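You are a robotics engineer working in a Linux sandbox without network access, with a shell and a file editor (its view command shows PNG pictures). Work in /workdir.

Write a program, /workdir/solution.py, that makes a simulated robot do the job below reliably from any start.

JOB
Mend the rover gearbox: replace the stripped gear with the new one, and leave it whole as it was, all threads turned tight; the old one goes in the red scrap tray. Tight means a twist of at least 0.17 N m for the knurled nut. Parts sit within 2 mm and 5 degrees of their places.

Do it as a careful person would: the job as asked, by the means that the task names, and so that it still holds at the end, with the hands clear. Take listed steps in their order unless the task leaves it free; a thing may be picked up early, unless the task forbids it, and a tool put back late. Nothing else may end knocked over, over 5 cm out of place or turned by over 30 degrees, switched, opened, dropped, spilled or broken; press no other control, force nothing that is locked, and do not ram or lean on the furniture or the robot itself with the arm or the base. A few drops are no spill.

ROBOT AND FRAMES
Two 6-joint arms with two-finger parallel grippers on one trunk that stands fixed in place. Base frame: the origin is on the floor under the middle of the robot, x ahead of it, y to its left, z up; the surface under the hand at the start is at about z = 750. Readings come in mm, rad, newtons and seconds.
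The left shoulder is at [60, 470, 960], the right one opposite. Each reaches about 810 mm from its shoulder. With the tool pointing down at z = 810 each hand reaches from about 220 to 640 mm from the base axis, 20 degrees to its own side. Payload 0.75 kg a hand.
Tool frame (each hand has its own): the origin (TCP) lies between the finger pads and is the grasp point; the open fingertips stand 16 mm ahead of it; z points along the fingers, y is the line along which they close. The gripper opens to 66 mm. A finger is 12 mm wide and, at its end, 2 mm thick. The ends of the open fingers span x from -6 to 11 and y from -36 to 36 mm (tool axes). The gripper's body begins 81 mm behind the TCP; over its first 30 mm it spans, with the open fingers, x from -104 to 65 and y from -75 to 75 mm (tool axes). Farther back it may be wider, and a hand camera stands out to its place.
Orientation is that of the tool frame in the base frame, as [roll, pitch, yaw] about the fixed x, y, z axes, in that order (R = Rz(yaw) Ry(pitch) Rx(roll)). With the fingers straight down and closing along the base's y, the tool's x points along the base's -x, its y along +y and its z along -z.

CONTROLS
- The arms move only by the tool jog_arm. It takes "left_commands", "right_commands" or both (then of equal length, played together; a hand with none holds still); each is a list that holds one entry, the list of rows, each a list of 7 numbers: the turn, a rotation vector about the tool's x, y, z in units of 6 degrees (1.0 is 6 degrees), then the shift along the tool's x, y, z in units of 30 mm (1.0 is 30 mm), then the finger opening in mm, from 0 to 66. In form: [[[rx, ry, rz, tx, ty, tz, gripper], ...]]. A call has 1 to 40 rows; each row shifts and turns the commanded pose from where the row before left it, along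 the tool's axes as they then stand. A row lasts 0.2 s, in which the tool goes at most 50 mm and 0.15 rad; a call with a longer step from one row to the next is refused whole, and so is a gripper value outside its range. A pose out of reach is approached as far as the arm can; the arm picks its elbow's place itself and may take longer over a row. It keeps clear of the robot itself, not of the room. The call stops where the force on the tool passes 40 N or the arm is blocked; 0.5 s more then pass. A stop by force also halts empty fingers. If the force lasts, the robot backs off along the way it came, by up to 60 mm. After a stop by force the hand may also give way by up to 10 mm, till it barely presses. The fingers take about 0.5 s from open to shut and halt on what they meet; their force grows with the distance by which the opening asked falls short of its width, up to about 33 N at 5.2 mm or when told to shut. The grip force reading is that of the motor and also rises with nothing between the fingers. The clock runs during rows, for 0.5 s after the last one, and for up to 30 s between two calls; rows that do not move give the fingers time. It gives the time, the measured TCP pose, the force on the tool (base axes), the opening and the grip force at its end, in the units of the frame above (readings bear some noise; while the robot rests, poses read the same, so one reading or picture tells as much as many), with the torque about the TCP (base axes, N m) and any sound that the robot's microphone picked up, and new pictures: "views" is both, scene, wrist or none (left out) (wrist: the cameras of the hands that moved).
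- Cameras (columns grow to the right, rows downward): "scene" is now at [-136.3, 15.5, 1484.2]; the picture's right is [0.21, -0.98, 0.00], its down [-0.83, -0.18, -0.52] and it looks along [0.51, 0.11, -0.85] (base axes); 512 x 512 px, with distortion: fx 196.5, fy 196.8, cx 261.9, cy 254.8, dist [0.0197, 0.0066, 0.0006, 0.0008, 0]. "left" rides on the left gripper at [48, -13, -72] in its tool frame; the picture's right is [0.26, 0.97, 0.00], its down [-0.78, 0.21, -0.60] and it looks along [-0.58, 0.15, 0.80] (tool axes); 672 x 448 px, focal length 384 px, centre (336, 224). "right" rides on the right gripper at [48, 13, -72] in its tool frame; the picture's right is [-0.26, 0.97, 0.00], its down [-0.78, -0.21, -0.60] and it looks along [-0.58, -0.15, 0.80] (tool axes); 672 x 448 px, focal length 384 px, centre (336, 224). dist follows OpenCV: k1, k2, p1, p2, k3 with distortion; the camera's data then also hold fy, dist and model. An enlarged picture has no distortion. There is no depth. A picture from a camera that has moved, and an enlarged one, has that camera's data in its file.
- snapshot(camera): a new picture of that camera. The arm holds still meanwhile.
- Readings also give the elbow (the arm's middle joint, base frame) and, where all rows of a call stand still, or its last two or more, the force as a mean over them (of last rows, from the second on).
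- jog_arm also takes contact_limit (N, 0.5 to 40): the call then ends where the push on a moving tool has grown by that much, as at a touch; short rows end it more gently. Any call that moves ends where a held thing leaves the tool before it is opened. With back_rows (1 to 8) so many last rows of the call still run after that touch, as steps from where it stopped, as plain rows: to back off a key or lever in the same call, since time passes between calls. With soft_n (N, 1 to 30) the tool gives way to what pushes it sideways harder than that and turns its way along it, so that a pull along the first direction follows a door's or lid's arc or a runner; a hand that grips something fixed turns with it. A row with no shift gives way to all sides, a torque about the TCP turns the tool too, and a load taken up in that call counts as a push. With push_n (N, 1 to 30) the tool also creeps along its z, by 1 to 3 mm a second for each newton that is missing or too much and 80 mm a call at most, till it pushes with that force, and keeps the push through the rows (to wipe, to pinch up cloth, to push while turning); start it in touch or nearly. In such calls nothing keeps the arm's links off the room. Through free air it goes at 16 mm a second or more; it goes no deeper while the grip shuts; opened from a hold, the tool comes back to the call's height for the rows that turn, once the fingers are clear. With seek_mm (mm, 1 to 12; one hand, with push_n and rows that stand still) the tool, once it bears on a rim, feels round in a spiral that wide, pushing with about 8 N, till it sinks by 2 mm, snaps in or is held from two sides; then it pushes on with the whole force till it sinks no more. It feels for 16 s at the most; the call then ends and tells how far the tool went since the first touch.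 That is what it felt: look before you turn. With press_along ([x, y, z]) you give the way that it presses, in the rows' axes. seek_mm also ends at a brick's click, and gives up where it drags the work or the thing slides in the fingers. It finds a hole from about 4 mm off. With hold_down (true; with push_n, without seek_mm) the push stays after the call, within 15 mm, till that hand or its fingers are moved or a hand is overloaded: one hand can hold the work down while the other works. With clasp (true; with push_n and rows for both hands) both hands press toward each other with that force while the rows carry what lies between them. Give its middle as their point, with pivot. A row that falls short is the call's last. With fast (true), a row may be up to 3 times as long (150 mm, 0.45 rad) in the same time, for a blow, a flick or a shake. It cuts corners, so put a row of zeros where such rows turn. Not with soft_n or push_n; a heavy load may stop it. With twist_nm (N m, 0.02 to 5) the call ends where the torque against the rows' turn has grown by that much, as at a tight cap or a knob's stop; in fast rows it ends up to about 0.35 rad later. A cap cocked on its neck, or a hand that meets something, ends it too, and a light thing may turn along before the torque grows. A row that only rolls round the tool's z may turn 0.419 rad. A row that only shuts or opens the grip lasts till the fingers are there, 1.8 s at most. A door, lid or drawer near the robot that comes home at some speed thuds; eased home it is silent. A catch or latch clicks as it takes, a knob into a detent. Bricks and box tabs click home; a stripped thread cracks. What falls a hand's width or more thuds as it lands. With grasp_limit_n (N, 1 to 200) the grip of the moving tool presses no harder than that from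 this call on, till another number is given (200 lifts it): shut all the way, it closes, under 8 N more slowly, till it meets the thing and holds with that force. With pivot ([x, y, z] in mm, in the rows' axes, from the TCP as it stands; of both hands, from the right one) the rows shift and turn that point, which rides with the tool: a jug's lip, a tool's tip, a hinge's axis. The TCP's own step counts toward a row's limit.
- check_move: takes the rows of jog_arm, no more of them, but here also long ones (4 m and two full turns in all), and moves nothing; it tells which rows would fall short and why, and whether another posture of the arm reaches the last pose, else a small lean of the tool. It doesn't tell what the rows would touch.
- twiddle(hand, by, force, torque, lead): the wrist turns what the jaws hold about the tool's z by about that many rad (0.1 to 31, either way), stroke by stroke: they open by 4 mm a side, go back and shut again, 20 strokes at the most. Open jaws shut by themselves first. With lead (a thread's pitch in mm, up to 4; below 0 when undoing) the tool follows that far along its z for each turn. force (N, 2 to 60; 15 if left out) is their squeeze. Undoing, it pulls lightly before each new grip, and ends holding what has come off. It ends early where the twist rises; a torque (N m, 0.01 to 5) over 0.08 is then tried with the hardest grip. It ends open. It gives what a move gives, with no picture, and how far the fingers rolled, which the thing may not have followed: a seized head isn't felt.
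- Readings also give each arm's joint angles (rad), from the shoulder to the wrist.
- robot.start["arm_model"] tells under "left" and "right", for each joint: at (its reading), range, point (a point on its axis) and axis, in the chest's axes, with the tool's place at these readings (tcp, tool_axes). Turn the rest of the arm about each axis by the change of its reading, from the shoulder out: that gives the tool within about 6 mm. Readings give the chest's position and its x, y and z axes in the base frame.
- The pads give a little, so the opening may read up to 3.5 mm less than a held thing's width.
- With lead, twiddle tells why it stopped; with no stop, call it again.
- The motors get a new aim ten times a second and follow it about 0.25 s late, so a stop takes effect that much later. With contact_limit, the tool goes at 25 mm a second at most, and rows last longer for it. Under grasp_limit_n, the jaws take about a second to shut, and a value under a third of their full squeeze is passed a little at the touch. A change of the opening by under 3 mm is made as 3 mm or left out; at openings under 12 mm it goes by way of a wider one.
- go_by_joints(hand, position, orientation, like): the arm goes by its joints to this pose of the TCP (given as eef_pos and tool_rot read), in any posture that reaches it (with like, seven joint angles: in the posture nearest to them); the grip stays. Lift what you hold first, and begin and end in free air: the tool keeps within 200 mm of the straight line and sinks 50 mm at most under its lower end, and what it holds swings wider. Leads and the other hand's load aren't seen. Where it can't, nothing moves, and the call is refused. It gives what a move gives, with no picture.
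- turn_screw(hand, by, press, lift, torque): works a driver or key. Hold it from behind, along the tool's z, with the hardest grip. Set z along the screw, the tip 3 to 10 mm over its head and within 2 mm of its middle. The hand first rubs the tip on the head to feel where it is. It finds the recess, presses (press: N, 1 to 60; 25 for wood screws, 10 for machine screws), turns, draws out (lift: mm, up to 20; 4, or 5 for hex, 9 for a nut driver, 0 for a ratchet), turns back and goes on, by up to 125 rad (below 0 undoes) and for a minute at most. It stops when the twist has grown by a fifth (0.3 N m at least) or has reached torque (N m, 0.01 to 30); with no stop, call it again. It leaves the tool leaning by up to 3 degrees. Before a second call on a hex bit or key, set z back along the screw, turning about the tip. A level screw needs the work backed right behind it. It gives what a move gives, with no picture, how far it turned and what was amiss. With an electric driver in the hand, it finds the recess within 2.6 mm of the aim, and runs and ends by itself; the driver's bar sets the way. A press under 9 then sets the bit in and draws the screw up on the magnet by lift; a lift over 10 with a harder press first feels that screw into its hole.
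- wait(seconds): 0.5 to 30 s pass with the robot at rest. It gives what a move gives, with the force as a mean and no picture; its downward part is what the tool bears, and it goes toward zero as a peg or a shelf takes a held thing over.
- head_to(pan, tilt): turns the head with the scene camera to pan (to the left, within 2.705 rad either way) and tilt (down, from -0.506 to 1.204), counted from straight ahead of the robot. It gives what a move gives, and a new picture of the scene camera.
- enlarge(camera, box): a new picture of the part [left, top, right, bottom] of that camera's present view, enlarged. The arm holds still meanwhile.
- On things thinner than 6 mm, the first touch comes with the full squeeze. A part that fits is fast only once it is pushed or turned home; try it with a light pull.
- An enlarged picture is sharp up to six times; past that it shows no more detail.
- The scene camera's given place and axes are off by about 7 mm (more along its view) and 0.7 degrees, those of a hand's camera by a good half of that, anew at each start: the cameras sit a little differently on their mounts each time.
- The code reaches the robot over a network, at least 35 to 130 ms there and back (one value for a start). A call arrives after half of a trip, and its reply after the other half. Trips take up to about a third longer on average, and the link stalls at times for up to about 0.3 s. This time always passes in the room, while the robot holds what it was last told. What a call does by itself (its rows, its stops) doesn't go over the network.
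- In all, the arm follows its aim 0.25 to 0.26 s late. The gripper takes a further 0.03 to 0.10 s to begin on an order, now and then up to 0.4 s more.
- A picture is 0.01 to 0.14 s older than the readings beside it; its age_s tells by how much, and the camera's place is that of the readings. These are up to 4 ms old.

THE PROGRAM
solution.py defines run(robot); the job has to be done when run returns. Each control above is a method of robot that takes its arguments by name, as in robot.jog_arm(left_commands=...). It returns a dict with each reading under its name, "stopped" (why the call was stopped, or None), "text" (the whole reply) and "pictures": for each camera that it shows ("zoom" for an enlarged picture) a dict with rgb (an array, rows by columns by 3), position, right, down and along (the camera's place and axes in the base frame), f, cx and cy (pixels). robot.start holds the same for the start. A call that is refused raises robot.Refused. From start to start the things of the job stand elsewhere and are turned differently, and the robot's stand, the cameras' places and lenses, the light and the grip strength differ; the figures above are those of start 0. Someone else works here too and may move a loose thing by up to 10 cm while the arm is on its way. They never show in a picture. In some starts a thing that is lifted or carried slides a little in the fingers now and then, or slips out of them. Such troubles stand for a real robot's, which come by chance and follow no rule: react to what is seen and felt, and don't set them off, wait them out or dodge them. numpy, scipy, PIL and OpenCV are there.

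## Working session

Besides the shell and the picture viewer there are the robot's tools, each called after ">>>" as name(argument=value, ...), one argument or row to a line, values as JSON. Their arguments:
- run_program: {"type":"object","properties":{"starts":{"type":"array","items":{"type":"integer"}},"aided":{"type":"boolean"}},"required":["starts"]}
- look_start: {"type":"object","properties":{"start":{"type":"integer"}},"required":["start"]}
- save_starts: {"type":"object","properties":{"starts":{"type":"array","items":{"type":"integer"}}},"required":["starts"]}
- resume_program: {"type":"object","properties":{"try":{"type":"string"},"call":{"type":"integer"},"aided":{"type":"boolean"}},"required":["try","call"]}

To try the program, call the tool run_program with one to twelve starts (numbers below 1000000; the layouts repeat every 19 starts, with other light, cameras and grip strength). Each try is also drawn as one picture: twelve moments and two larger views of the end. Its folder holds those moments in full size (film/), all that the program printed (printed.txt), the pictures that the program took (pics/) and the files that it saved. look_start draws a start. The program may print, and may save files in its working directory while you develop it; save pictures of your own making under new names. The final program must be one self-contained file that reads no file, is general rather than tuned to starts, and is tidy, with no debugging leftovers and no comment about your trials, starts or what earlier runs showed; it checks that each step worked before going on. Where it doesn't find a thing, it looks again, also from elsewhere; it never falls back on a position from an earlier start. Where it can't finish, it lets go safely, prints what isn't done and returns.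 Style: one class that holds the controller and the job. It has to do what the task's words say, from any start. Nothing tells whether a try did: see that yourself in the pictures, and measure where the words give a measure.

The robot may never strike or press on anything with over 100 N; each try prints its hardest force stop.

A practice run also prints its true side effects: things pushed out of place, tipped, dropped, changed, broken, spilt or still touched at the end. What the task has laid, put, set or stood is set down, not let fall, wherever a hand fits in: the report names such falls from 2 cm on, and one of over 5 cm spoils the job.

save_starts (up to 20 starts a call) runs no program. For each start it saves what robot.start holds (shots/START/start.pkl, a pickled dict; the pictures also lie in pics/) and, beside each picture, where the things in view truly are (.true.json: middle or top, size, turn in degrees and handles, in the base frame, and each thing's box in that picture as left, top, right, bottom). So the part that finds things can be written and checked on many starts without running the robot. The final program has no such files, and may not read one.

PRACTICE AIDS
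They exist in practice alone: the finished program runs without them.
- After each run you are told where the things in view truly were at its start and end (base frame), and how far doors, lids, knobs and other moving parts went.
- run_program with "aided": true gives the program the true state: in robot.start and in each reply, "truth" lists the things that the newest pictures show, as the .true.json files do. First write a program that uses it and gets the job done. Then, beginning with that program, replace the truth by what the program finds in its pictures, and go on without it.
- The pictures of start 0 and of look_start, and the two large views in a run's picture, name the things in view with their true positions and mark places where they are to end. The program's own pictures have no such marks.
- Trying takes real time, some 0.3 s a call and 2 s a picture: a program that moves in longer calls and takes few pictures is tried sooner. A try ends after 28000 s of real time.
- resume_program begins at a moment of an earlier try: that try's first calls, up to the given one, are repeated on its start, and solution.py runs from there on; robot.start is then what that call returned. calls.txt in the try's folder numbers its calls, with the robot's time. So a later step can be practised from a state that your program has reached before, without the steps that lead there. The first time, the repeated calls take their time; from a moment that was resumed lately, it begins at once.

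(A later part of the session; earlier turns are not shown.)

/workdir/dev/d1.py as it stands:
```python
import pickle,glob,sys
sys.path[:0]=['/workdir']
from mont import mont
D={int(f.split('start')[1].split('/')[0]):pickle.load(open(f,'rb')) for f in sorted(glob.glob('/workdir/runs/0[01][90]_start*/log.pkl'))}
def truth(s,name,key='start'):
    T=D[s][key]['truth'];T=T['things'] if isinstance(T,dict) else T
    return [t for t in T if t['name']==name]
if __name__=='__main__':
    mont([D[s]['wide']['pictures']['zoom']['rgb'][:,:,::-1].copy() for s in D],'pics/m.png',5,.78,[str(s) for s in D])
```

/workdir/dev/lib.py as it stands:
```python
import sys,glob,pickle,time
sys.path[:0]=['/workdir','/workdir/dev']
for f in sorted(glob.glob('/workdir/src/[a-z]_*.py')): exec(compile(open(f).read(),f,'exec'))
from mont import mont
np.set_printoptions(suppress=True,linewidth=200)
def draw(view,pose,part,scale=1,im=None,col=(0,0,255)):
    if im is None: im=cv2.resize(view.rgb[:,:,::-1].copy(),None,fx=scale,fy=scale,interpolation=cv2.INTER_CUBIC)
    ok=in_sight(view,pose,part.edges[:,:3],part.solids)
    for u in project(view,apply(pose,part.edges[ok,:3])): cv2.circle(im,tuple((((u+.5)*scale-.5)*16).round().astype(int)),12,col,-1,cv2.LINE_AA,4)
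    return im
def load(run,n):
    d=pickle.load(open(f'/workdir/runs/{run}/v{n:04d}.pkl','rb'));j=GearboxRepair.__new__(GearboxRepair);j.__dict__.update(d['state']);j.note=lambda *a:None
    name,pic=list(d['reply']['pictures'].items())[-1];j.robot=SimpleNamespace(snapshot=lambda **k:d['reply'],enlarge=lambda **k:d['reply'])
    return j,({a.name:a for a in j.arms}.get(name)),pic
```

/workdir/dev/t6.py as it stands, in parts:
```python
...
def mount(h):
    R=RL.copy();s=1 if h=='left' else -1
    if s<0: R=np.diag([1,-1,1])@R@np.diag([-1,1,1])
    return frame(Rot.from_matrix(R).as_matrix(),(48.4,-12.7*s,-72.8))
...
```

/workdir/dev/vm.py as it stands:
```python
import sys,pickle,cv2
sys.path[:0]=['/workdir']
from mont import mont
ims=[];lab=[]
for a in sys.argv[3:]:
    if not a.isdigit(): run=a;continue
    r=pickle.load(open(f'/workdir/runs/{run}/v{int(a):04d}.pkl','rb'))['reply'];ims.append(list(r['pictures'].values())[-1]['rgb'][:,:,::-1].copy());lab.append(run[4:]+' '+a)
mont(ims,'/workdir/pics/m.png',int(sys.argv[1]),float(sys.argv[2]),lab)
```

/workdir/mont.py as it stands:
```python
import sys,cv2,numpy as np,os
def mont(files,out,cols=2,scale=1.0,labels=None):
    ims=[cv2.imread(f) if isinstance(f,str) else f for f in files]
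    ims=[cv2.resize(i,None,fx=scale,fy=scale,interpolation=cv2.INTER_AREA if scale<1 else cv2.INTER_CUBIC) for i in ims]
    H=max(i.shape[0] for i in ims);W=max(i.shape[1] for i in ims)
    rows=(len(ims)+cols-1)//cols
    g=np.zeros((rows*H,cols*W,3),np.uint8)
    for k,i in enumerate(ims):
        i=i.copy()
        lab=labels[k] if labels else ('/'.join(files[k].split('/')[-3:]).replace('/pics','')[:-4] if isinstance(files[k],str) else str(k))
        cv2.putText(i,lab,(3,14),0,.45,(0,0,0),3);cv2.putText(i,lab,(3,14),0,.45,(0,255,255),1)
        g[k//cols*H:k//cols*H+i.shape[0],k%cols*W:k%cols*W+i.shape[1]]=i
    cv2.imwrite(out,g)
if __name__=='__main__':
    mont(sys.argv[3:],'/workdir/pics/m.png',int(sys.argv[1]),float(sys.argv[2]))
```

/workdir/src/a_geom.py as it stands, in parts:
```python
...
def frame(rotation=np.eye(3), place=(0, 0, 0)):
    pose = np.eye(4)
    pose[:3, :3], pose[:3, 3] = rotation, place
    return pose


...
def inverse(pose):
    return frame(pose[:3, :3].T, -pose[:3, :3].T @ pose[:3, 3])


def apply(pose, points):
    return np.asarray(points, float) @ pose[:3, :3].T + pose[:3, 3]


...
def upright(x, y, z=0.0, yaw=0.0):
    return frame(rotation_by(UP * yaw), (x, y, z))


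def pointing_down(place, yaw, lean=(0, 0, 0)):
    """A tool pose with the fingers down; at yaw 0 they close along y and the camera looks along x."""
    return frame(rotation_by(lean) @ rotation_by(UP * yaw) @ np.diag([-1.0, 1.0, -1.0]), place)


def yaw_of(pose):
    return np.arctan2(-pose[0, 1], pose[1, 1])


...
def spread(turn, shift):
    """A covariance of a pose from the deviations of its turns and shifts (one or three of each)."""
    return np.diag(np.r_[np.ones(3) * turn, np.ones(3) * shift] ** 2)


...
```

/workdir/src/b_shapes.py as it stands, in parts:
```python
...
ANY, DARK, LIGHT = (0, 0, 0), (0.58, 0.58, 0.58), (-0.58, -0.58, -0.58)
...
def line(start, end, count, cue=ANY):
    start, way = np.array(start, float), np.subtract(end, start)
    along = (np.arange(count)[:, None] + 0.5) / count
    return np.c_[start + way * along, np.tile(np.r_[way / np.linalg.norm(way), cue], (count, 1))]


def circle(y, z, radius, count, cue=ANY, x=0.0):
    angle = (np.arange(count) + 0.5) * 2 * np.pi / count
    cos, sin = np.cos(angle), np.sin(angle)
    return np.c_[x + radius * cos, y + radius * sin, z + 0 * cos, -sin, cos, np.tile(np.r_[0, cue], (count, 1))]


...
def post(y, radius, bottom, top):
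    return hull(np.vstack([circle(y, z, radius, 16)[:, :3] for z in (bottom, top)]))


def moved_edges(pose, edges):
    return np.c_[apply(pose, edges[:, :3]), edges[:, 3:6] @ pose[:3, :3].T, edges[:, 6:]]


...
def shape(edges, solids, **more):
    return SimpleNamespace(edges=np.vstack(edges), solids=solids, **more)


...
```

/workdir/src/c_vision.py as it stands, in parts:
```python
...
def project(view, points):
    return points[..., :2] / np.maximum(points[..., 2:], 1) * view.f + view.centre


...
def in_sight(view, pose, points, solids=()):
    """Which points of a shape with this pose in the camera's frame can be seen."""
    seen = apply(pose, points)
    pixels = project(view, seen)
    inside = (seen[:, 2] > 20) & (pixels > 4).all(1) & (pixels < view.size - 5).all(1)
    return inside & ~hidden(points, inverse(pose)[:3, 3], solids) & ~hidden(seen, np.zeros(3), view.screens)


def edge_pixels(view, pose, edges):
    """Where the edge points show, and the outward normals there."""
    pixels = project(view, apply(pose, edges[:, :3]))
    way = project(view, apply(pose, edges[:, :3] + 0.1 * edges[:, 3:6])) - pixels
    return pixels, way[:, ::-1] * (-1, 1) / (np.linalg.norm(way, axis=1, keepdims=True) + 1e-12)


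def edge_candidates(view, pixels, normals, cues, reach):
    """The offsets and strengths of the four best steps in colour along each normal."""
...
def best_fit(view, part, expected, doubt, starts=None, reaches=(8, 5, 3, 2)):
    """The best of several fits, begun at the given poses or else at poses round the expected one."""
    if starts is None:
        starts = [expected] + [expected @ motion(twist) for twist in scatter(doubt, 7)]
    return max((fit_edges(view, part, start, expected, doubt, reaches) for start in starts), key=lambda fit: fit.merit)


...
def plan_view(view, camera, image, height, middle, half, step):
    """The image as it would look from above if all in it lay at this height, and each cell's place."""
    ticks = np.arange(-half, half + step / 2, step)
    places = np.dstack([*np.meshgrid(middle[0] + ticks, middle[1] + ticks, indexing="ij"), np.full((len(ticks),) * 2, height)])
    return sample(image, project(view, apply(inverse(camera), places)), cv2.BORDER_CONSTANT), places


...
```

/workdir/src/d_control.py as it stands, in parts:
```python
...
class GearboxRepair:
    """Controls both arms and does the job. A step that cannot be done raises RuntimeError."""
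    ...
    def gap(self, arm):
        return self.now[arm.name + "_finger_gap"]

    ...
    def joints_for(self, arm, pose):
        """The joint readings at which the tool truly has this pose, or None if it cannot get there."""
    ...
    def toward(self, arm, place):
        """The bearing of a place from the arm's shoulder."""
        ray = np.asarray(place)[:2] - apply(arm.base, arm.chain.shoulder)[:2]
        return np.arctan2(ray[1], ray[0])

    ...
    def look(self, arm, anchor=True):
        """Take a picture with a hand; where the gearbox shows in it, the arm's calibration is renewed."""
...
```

View /workdir/pics/m.png

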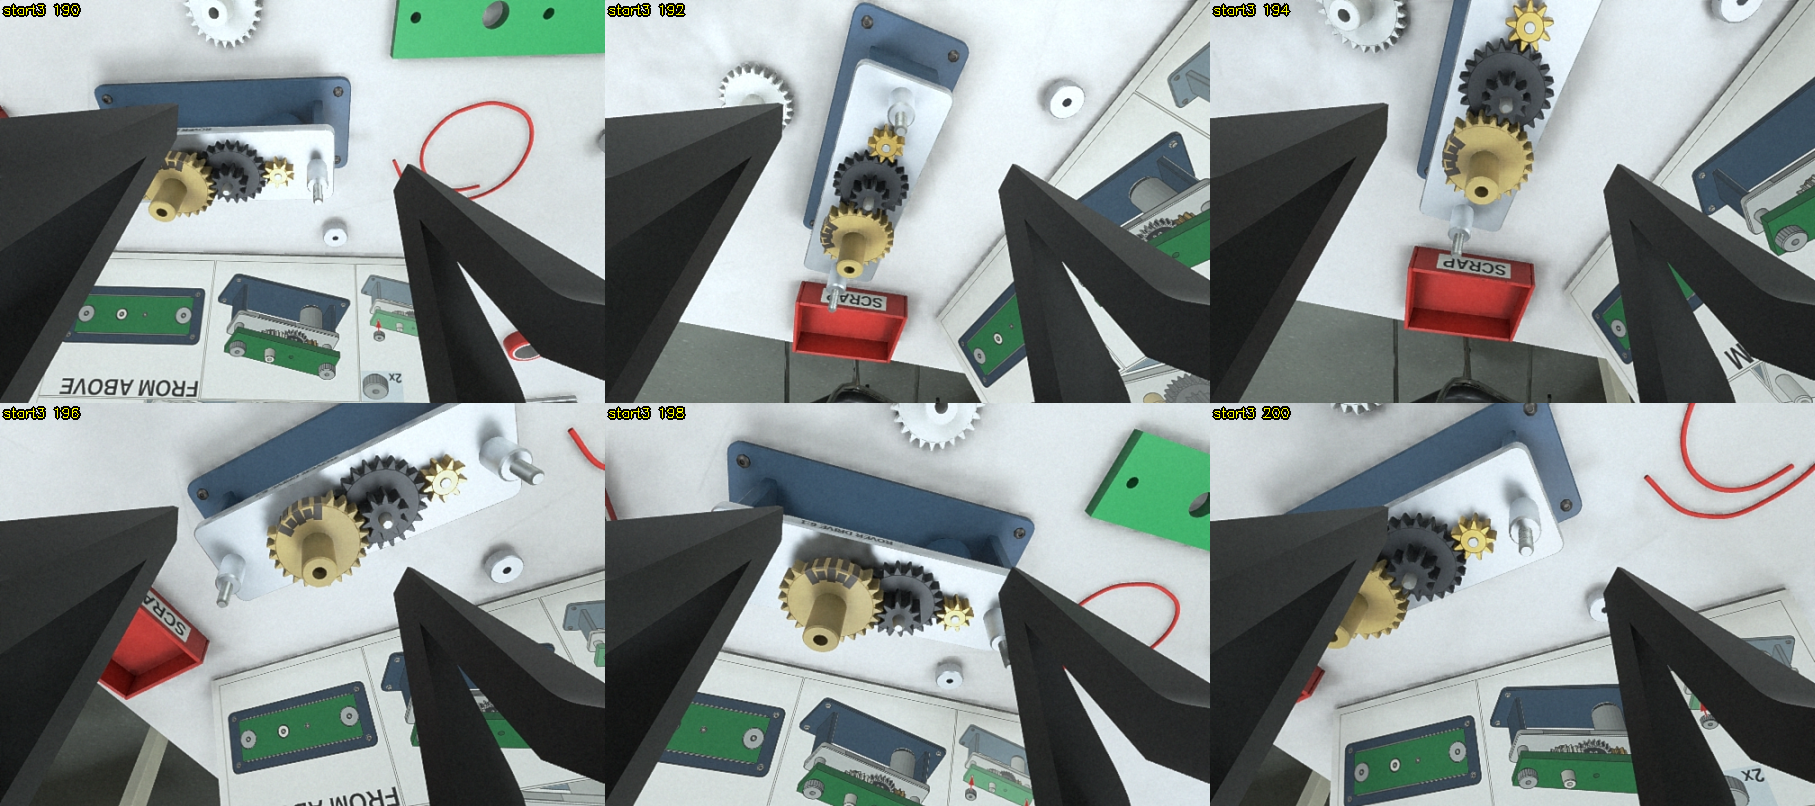

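```bash
cd /workdir && ls runs/00[3-8]_start*/pics | head -80; python3 - <<'E'
import sys; sys.path[:0]=['/workdir/dev']
from d1 import *
import cv2
print(D[19].keys())
ims=[D[s]['wide']['pictures']['zoom']['rgb'][:,:,::-1].copy() for s in (19,20,21,25,26,28,31,36)]
print(ims[0].shape)
mont(ims,'/workdir/pics/m.png',4,1.0,[str(s) for s in (19,20,21,25,26,28,31,36)])
E
```

```text
runs/003_start0/pics:
000_left.json
000_left.png
000_right.json
000_right.png
000_scene.json
000_scene.png
002_right.json
002_right.png
002_scene.json
002_scene.png
003_zoom.json
003_zoom.png
004_zoom.json
004_zoom.png
005_left.json
005_left.png
006_zoom.json
006_zoom.png
007_left.json
007_left.png
008_zoom.json
008_zoom.png
009_left.json
009_left.png
012_left.json
012_left.png
013_left.json
013_left.png
014_left.json
014_left.png

runs/004_start0/pics:
000_left.json
000_left.png
000_right.json
000_right.png
000_scene.json
000_scene.png

runs/005_start1/pics:
000_left.json
000_left.png
000_right.json
000_right.png
000_scene.json
000_scene.png
002_left.json
002_left.png
003_left.json
003_left.png
005_left.json
005_left.png
006_left.json
006_left.png
007_left.json
007_left.png
009_left.json
009_left.png
010_left.json
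010_left.png
011_left.json
011_left.png
012_left.json
012_left.png
014_left.json
014_left.png
015_left.json
015_left.png
017_left.json
017_left.png
018_left.json
018_left.png
020_left.json
020_left.png
021_left.json
021_left.png
023_left.json
023_left.png
024_left.json
dict_keys(['start', 'park', 'park2', 'head', 'wide', 'near'])
(512, 512, 3)
```

View /workdir/pics/m.png

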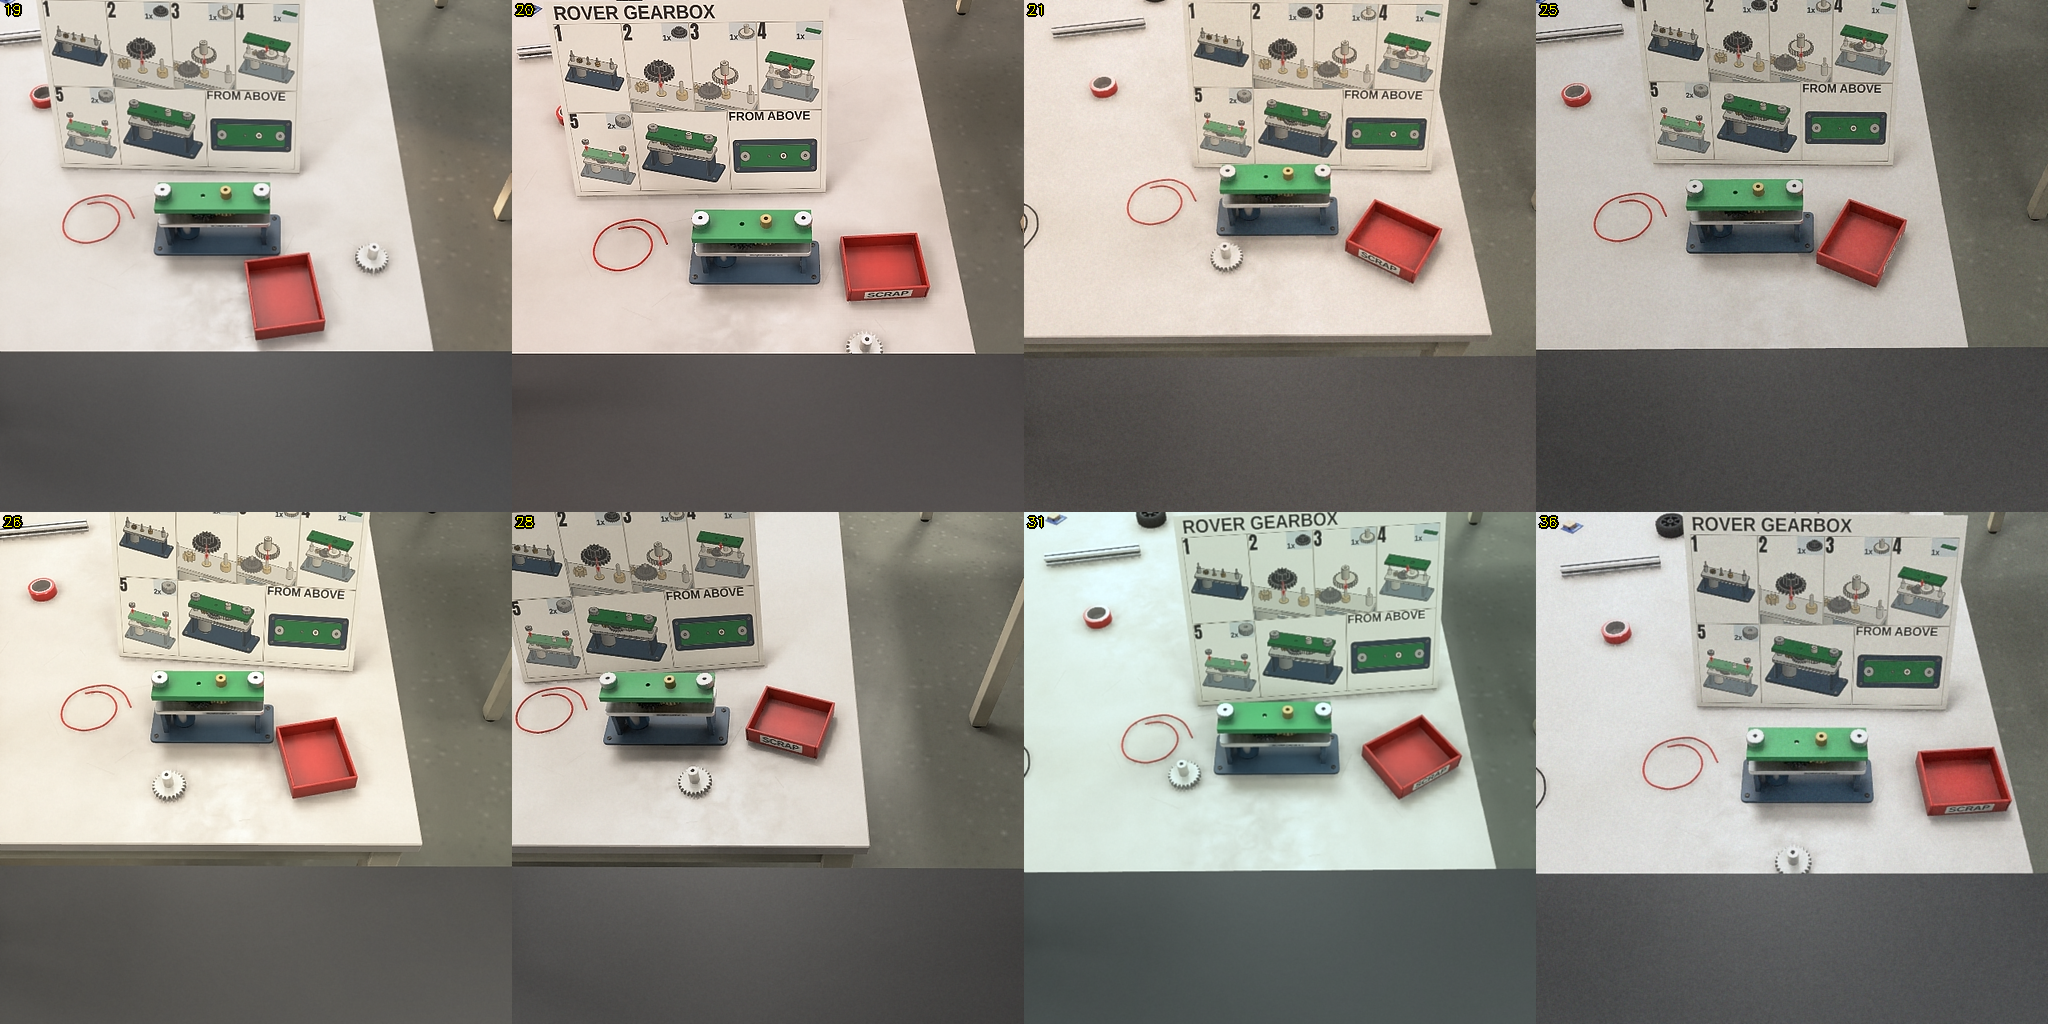

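```bash
cd /workdir && cat > dev/c6.py <<'E'
from lib import *
from d1 import *
print(truth(19,'new gear'),truth(19,'scrap tray'), [t['name'] for t in (D[19]['start']['truth']['things'] if isinstance(D[19]['start']['truth'],dict) else D[19]['start']['truth'])])
def lean(j,a,p,pad=10):
    b=j.toward(a,p)
    for l in np.arange(0,1.2,.01):
        pose=pointing_down(p,b,l*np.array([np.sin(b),-np.cos(b),0]))@frame(place=(0,0,-pad))
        if j.joints_for(a,pose) is not None: return round(np.degrees(l))
    return 99
for s in D:
    j=GearboxRepair(SimpleNamespace(start=D[s]['start']))
    def get(n):
        for k in ('start','head','wide','near','park','park2'):
            try:
                t=truth(s,n,k)
                if t: return t[0]
            except Exception: pass
    c=get('gearbox cover')['centre'];G=upright(c[0],c[1],750)
    j.base=inverse(G)
    for a in j.arms:a.base=j.base
    g=get('new gear');tr=get('scrap tray')
    gp=apply(j.base,g['centre']) if g else None;tp=apply(j.base,tr['centre'])
    o=[]
    for nm,p in (('Ln',(0,72,125)),('Rn',(0,-72,125)),('ax',(0,-20,135)),('cov',(0,0,125)),('new',None if gp is None else (*gp[:2],27)),('tray',(*tp[:2],70))):
        if p is not None:o.append(f"{nm} {lean(j,j.arms[0],p):2d}/{lean(j,j.arms[1],p):2d}")
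    print(s%19,c[:2],'new',None if gp is None else gp[:2].round(),'tray',tp[:2].round(),tr['yaw'],'|',' '.join(o), [apply(j.base,a.chain.shoulder).round() for a in j.arms] if s<21 else '')
E
cd dev && python3 c6.py
```

```text
[{'name': 'new gear', 'centre': [372.0, -147.0, 767.0], 'size': [51.0, 51.0, 35.0], 'yaw': -156.0, 'tilt': 0, 'foot_top_z': [750.0, 785.0]}] [{'name': 'scrap tray', 'centre': [300.0, -9.0, 765.0], 'size': [120.0, 100.0, 30.0], 'yaw': 9.0, 'tilt': 0, 'foot_top_z': [750.0, 780.0]}] ['double gear', 'new gear', 'gearbox cover', 'knurled nut', 'knurled nut', 'stripped gear', 'red scrap tray', 'scrap tray', 'red jumper lead', 'leaflet']
0 [420.0, 95.0] new [ -48. -242.] tray [-120. -104.] 9.0 | Ln  0/41 Rn  0/ 6 ax  0/18 cov  0/22 new 28/ 0 tray  0/ 0 [array([-360.,  375.,  210.]), array([-360., -565.,  210.])]
1 [370.0, 45.0] new [-148. -158.] tray [ -16. -195.] -86.0 | Ln  0/21 Rn  0/ 0 ax  0/ 0 cov  0/ 4 new  2/ 0 tray 25/ 0 [array([-310.,  425.,  210.]), array([-310., -515.,  210.])]
2 [470.0, 45.0] new [-85.  79.] tray [ -60. -185.] -122.0 | Ln  0/36 Rn 15/ 5 ax  6/15 cov  1/19 new  0/23 tray 30/ 0 
3 [420.0, 95.0] new [-91.  12.] tray [  38. -225.] -173.0 | Ln  0/41 Rn  0/ 6 ax  0/18 cov  0/22 new  0/11 tray 36/ 0 
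4 [370.0, 45.0] new [-89. -30.] tray [ -31. -176.] -117.0 | Ln  0/21 Rn  0/ 0 ax  0/ 0 cov  0/ 4 new  0/ 0 tray 18/ 0 
5 [370.0, 45.0] new [-74.  44.] tray [-104. -140.] -103.0 | Ln  0/21 Rn  0/ 0 ax  0/ 0 cov  0/ 4 new  0/ 2 tray  2/ 0 
6 [420.0, 95.0] new [66. 71.] tray [ -28. -175.] -27.0 | Ln  0/41 Rn  0/ 6 ax  0/18 cov  0/22 new  0/99 tray 13/ 0 
7 [470.0, 95.0] new [-124.   60.] tray [ -75. -165.] 12.0 | Ln  0/49 Rn  5/14 ax  0/26 cov  0/30 new  0/26 tray 11/ 0 
8 [370.0, 45.0] new [-109.  -33.] tray [  35. -203.] -120.0 | Ln  0/21 Rn  0/ 0 ax  0/ 0 cov  0/ 4 new  0/ 0 tray 34/ 0 
9 [470.0, 195.0] new [-113.  -56.] tray [   0. -202.] -108.0 | Ln  0/99 Rn  0/37 ax  0/53 cov  0/61 new  0/23 tray  9/ 6 
10 [470.0, 45.0] new [-146.    6.] tray [-106. -217.] 45.0 | Ln  0/36 Rn 15/ 5 ax  6/15 cov  1/19 new  0/ 0 tray 32/ 0 
11 [420.0, 95.0] new [-91. -41.] tray [  37. -192.] -90.0 | Ln  0/41 Rn  0/ 6 ax  0/18 cov  0/22 new  0/ 0 tray 27/ 0 
12 [420.0, 45.0] new [-42. 145.] tray [ -15. -213.] -58.0 | Ln  0/28 Rn  7/ 0 ax  0/ 7 cov  0/11 new  0/44 tray 37/ 0 
13 [420.0, 95.0] new [-122.  -44.] tray [ -55. -205.] 132.0 | Ln  0/41 Rn  0/ 6 ax  0/18 cov  0/22 new  0/ 0 tray 16/ 0 
14 [420.0, 95.0] new [-78.  43.] tray [ -59. -162.] 134.0 | Ln  0/41 Rn  0/ 6 ax  0/18 cov  0/22 new  0/21 tray  5/ 0 
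15 [470.0, 95.0] new [-79. -38.] tray [ -79. -224.] -81.0 | Ln  0/49 Rn  5/15 ax  0/26 cov  0/30 new  0/ 7 tray 25/ 0 
16 [420.0, 95.0] new [-112.   29.] tray [ -48. -209.] -111.0 | Ln  0/41 Rn  0/ 6 ax  0/18 cov  0/22 new  0/13 tray 18/ 0 
17 [370.0, -5.0] new [-139.   19.] tray [  -9. -234.] -86.0 | Ln  0/ 9 Rn 11/ 0 ax  0/ 0 cov  0/ 0 new  0/ 0 tray 64/ 0 
18 [470.0, 45.0] new [ -97. -223.] tray [  27. -198.] -86.0 | Ln  0/36 Rn 15/ 5 ax  6/15 cov  1/19 new 38/ 0 tray 54/ 0 
```

```bash
cd /workdir && python3 dev/vm.py 3 1 012_start3 149 151 155 157 177 180 182 186 188
```

```text
(no output)
```

View /workdir/pics/m.png

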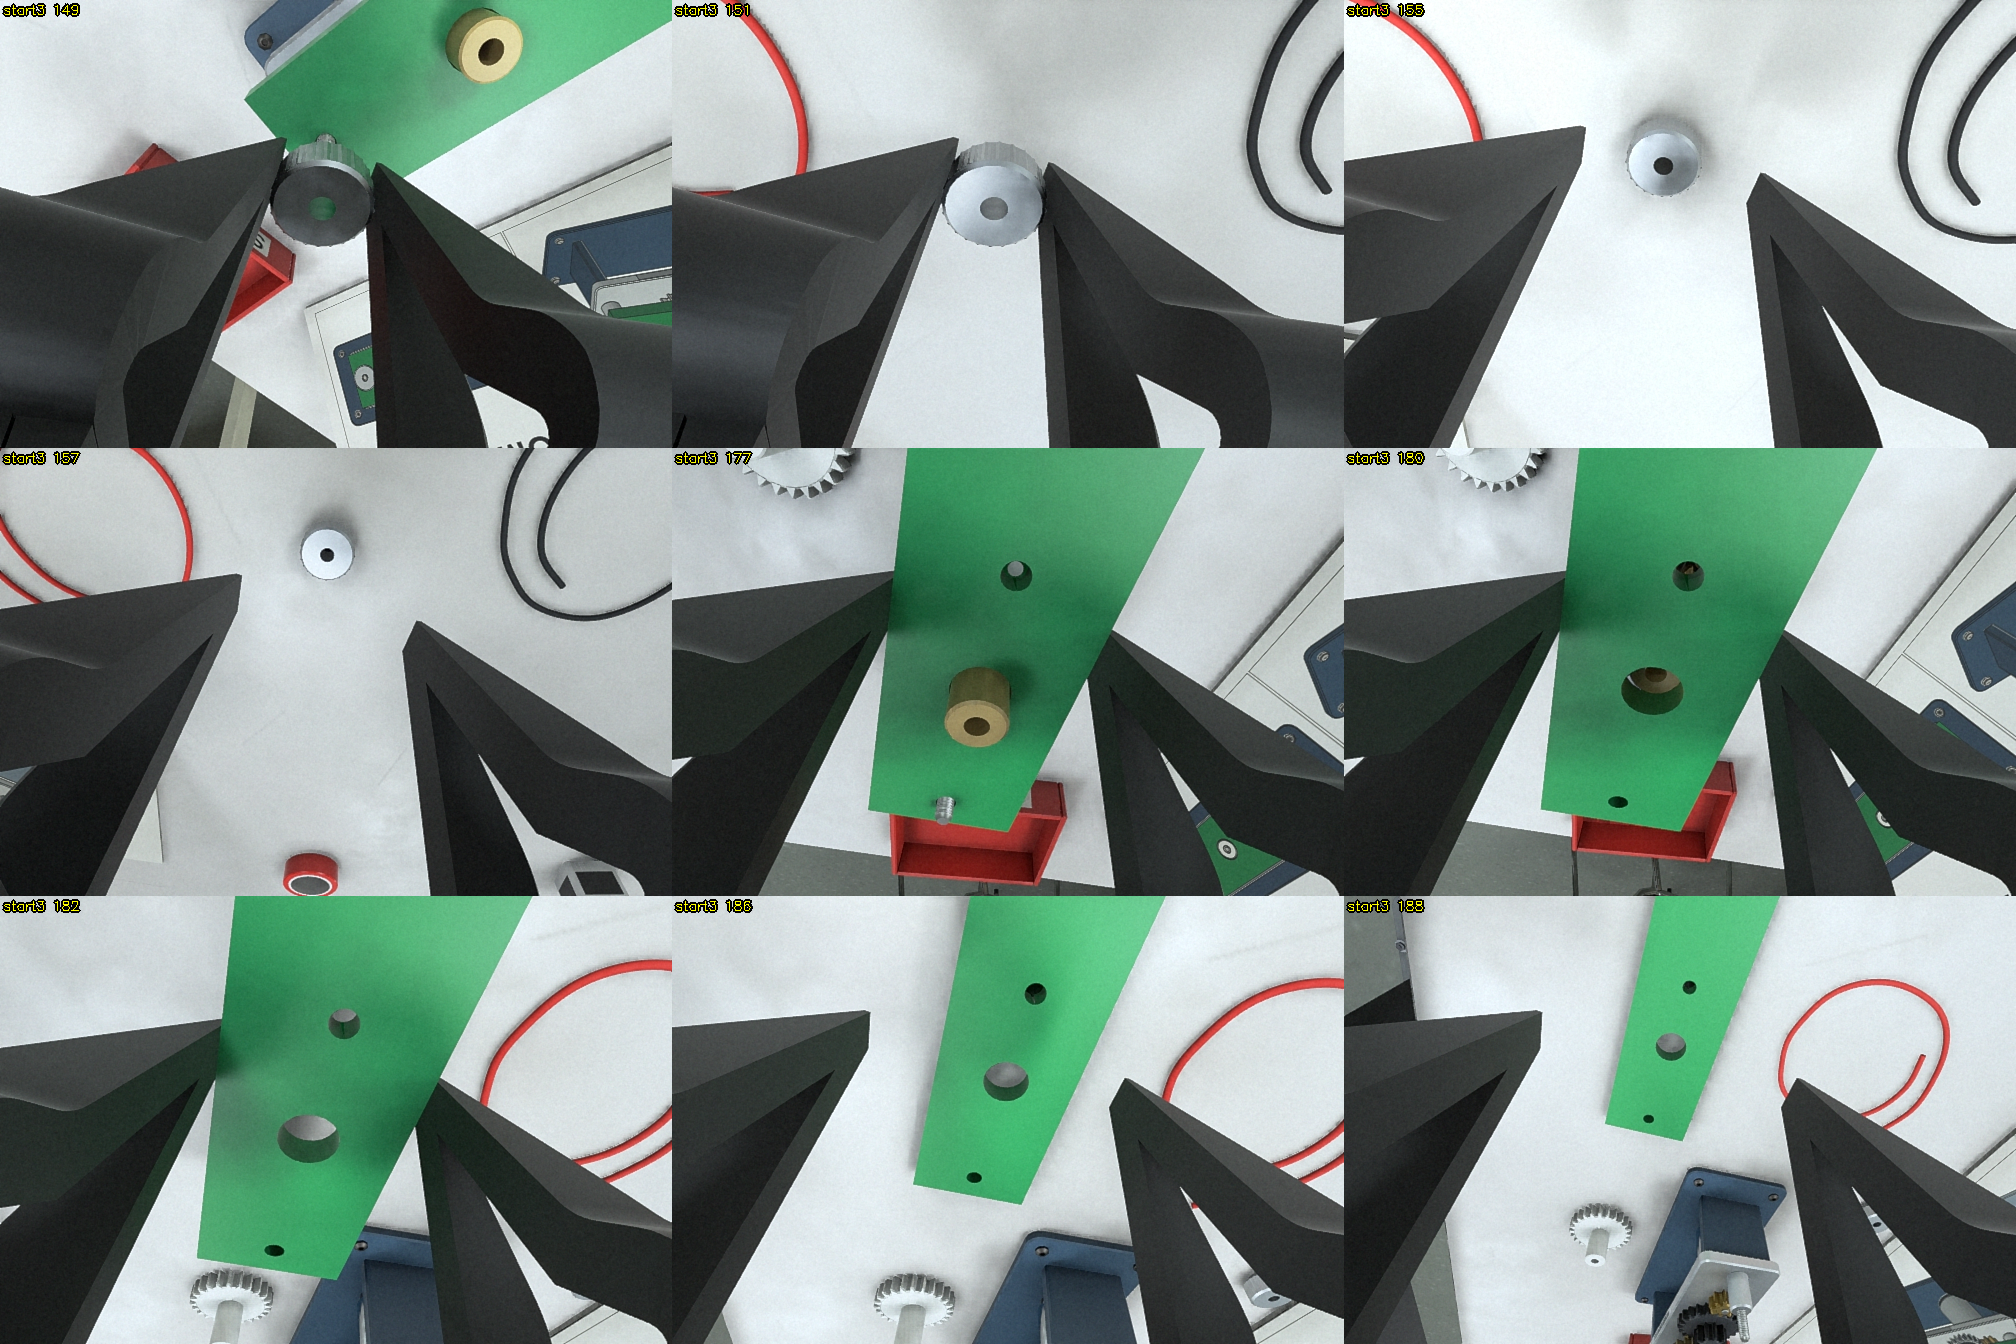

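```bash
cd /workdir && cat > dev/c7.py <<'E'
from lib import *
ims=[]
for run,n,c,z in (('012_start3',194,(0,-20),87),('012_start3',196,(0,-20),87),('012_start3',198,(0,-20),87),('012_start3',192,(-91,12),10),('012_start3',188,(-91,12),10),('012_start3',194,(0,15),87)):
    j,a,pic=load(run,n);v=j.look(a)
    im,pl=plan_view(v,v.camera,v.rgb,z,c,30,.1)
    im=im[::-1,::-1,::-1].copy()
    for r in (20.7,25.5): cv2.circle(im,(300,300),int(r*10),(0,0,255),1)
    ims.append(im)
mont(ims,'/workdir/pics/m.png',3,1)
E
cd dev && python3 c7.py
```

```text
(no output)
```

View /workdir/pics/m.png

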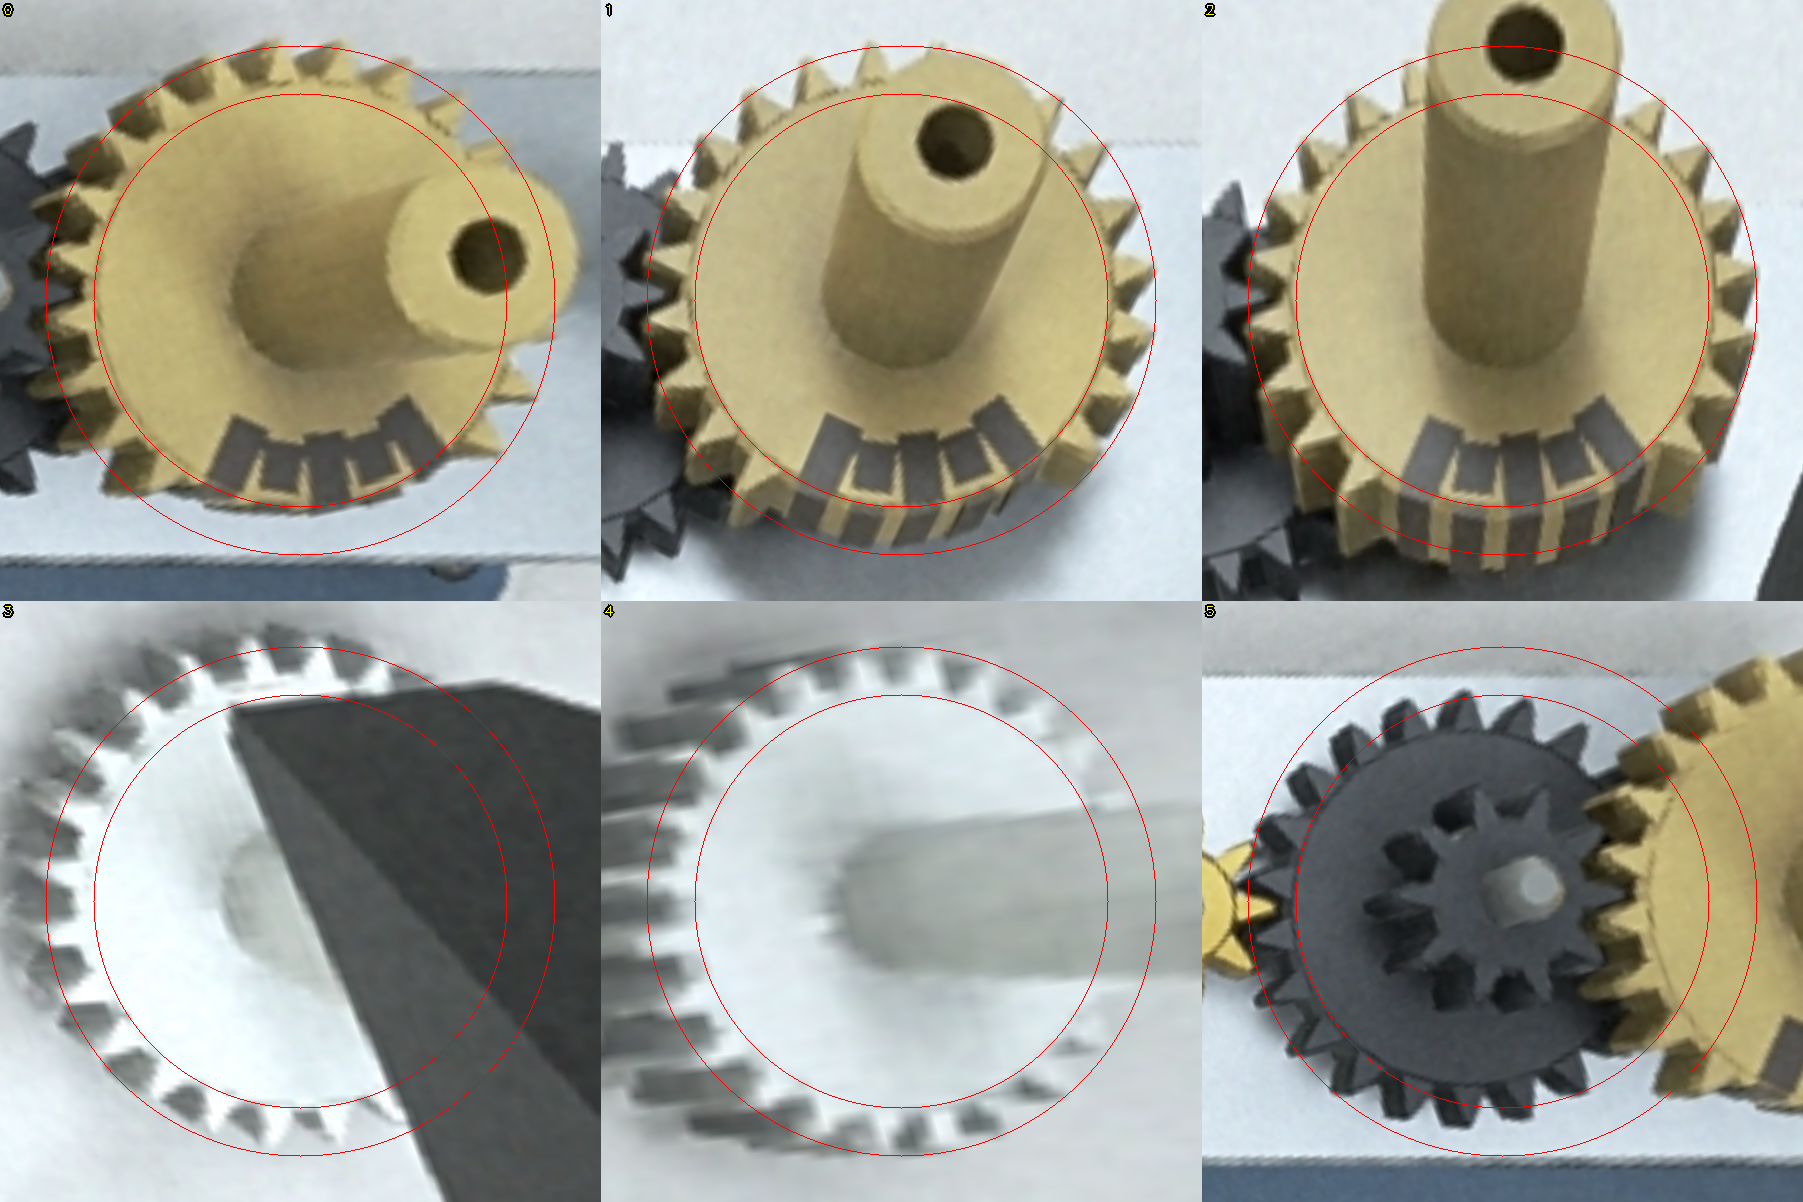

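```bash
cd /workdir && cat > dev/c8.py <<'E'
from lib import *
from scipy.optimize import least_squares
def teeth(n,root,tip,half,land,z=10,k=3,cue=LIGHT):
    out=[]
    for t in range(n):
        P=upright(0,0,0,2*np.pi*t/n)
        out+= [moved_edges(P,line((root,-half,z),(tip,-land,z),k,cue)),moved_edges(P,line((tip,land,z),(root,half,z),k,cue))]
    return np.vstack(out)
V=[]
for n in (192,194,196,198,200):
    j,a,pic=load('012_start3',n);v=j.look(a);V.append(v)
def fitall(form,v,seat):
    e=inverse(v.camera)@seat
    return best_fit(v,form,e,spread((.02,.02,.2),1.0),[e@upright(0,0,0,y) for y in np.arange(0,.27,.045)],(4,3,2))
seat=upright(0,-20,77)
sol=[post(0,7,0,35),post(0,21,0,9.5)]
for n in (22,23,24,25,26):
    print(n,[round(fitall(shape([teeth(n,21.4,25.6,1.9,.2,cue=ANY),circle(0,35,2.95,12,DARK)],sol),v,seat).support) for v in V])
def resid(form,fits):
    R=[]
    for v,f in zip(V,fits):
        e=form[in_sight(v,f.pose,form[:,:3],sol)]
        if len(e)==0: continue
        px,nr=edge_pixels(v,f.pose,e);o,s=edge_candidates(v,px,nr,e[:,6:],3)
        d=apply(f.pose,e[:,:3])[:,2]/v.f
        R.append((round(float(np.median((o[:,0]*d)[s[:,0]>3])),2),round(float(np.median(s[:,0])))))
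    return R
fits=[fitall(shape([teeth(24,21.4,25.6,1.9,.2,cue=ANY),circle(0,35,2.95,12,DARK)],sol),v,seat) for v in V]
for v,f in zip(V,fits):
    P=v.camera@f.pose;print(P[:3,3].round(2),np.degrees(P[:2,2]).round(1),np.degrees(yaw_of(P)).round(1),f.share)
print('bore',resid(circle(0,35,2.95,24,DARK),fits))
for r in (6,6.5,7,7.5):print('hub',r,resid(circle(0,35,r,24,LIGHT),fits))
for r,h in ((22,1.6),(23,1.2),(24,.8),(25,.4)): print('tooth',r,h,resid(teeth(24,r-.2,r+.2,h+.08,h-.08,k=1),fits))
form=shape([teeth(24,21.4,25.6,1.9,.2,cue=ANY),circle(0,35,2.95,12,DARK),circle(0,35,6.5,24)],sol)
ims=[]
for v,f in zip(V[1:4],fits[1:4]):
    im=draw(v,f.pose,form,4);u=(project(v,apply(f.pose,(0,0,15)))*4).astype(int);ims.append(im[max(0,u[1]-320):u[1]+320,max(0,u[0]-320):u[0]+320])
for n in (149,151):
    j,a,pic=load('012_start3',n);v=j.look(a,False);h=a.held
    e=inverse(a.mount)@h.in_hand
    form=shape([circle(0,14,11.58,36),circle(0,14,3.05,12),circle(0,1,12.3,36)],[post(0,12.3,0,13.3)])
    f=best_fit(v,form,e,spread((.02,.05,.01),(2,.5,2)));P=a.mount@f.pose;print(n,P[:3,3].round(2),np.degrees(P[:2,2]).round(1),f.share,f.support,j.gap(a))
    im=draw(v,f.pose,form,5);u=(project(v,apply(f.pose,(0,0,8)))*5).astype(int);ims.append(im[max(0,u[1]-320):u[1]+320,max(0,u[0]-320):u[0]+320])
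mont(ims,'/workdir/pics/m.png',3,1)
E
cd dev && python3 c8.py
```

```text
22 [47, 35, 41, 42, 19]
23 [51, 44, 44, 48, 26]
24 [67, 74, 75, 77, 41]
25 [49, 41, 46, 51, 31]
26 [49, 39, 49, 46, 22]
[  0.08 -19.43  77.34] [ 0.1 -0.4] 5.5 0.47668482142853513
[  0.38 -20.09  77.65] [ 0.4 -0.6] 5.7 0.522457835816554
[  0.65 -19.63  77.21] [ 0.3 -0.6] 6.7 0.49434796265339037
[  0.24 -19.78  77.37] [ 0.5 -0.3] 6.8 0.5487764430819891
[ -0.18 -20.61  77.37] [-0.2 -0.7] 5.5 0.6539805143565797
bore [(-0.1, 79), (0.07, 67), (0.11, 71), (0.09, 76)]
hub 6 [(1.19, 0), (1.07, 0), (1.02, 0), (1.01, 0)]
hub 6.5 [(0.96, 6), (0.74, 7), (0.81, 0), (0.69, 5)]
hub 7 [(0.87, 12), (0.32, 8), (0.38, 2), (0.31, 5)]
hub 7.5 [(0.43, 11), (-0.05, 15), (-0.05, 9), (-0.1, 5)]
tooth 22 1.6 [(0.16, 19), (0.09, 23), (0.02, 25), (0.04, 27), (0.05, 27)]
tooth 23 1.2 [(0.16, 25), (0.07, 24), (0.01, 13), (0.03, 27), (0.01, 39)]
tooth 24 0.8 [(0.17, 15), (0.02, 14), (0.04, 8), (0.05, 22), (0.02, 28)]
tooth 25 0.4 [(0.25, 9), (0.29, 4), (0.08, 7), (0.1, 14), (0.18, 18)]
149 [-1.99  0.25 18.35] [ 1.3 -0. ] 0.3932117227889565 20.840221307814694 23.2
151 [-1.92  0.21 17.81] [ 2.2 -0.1] 0.3675750956985999 20.216630263422996 23.2
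```

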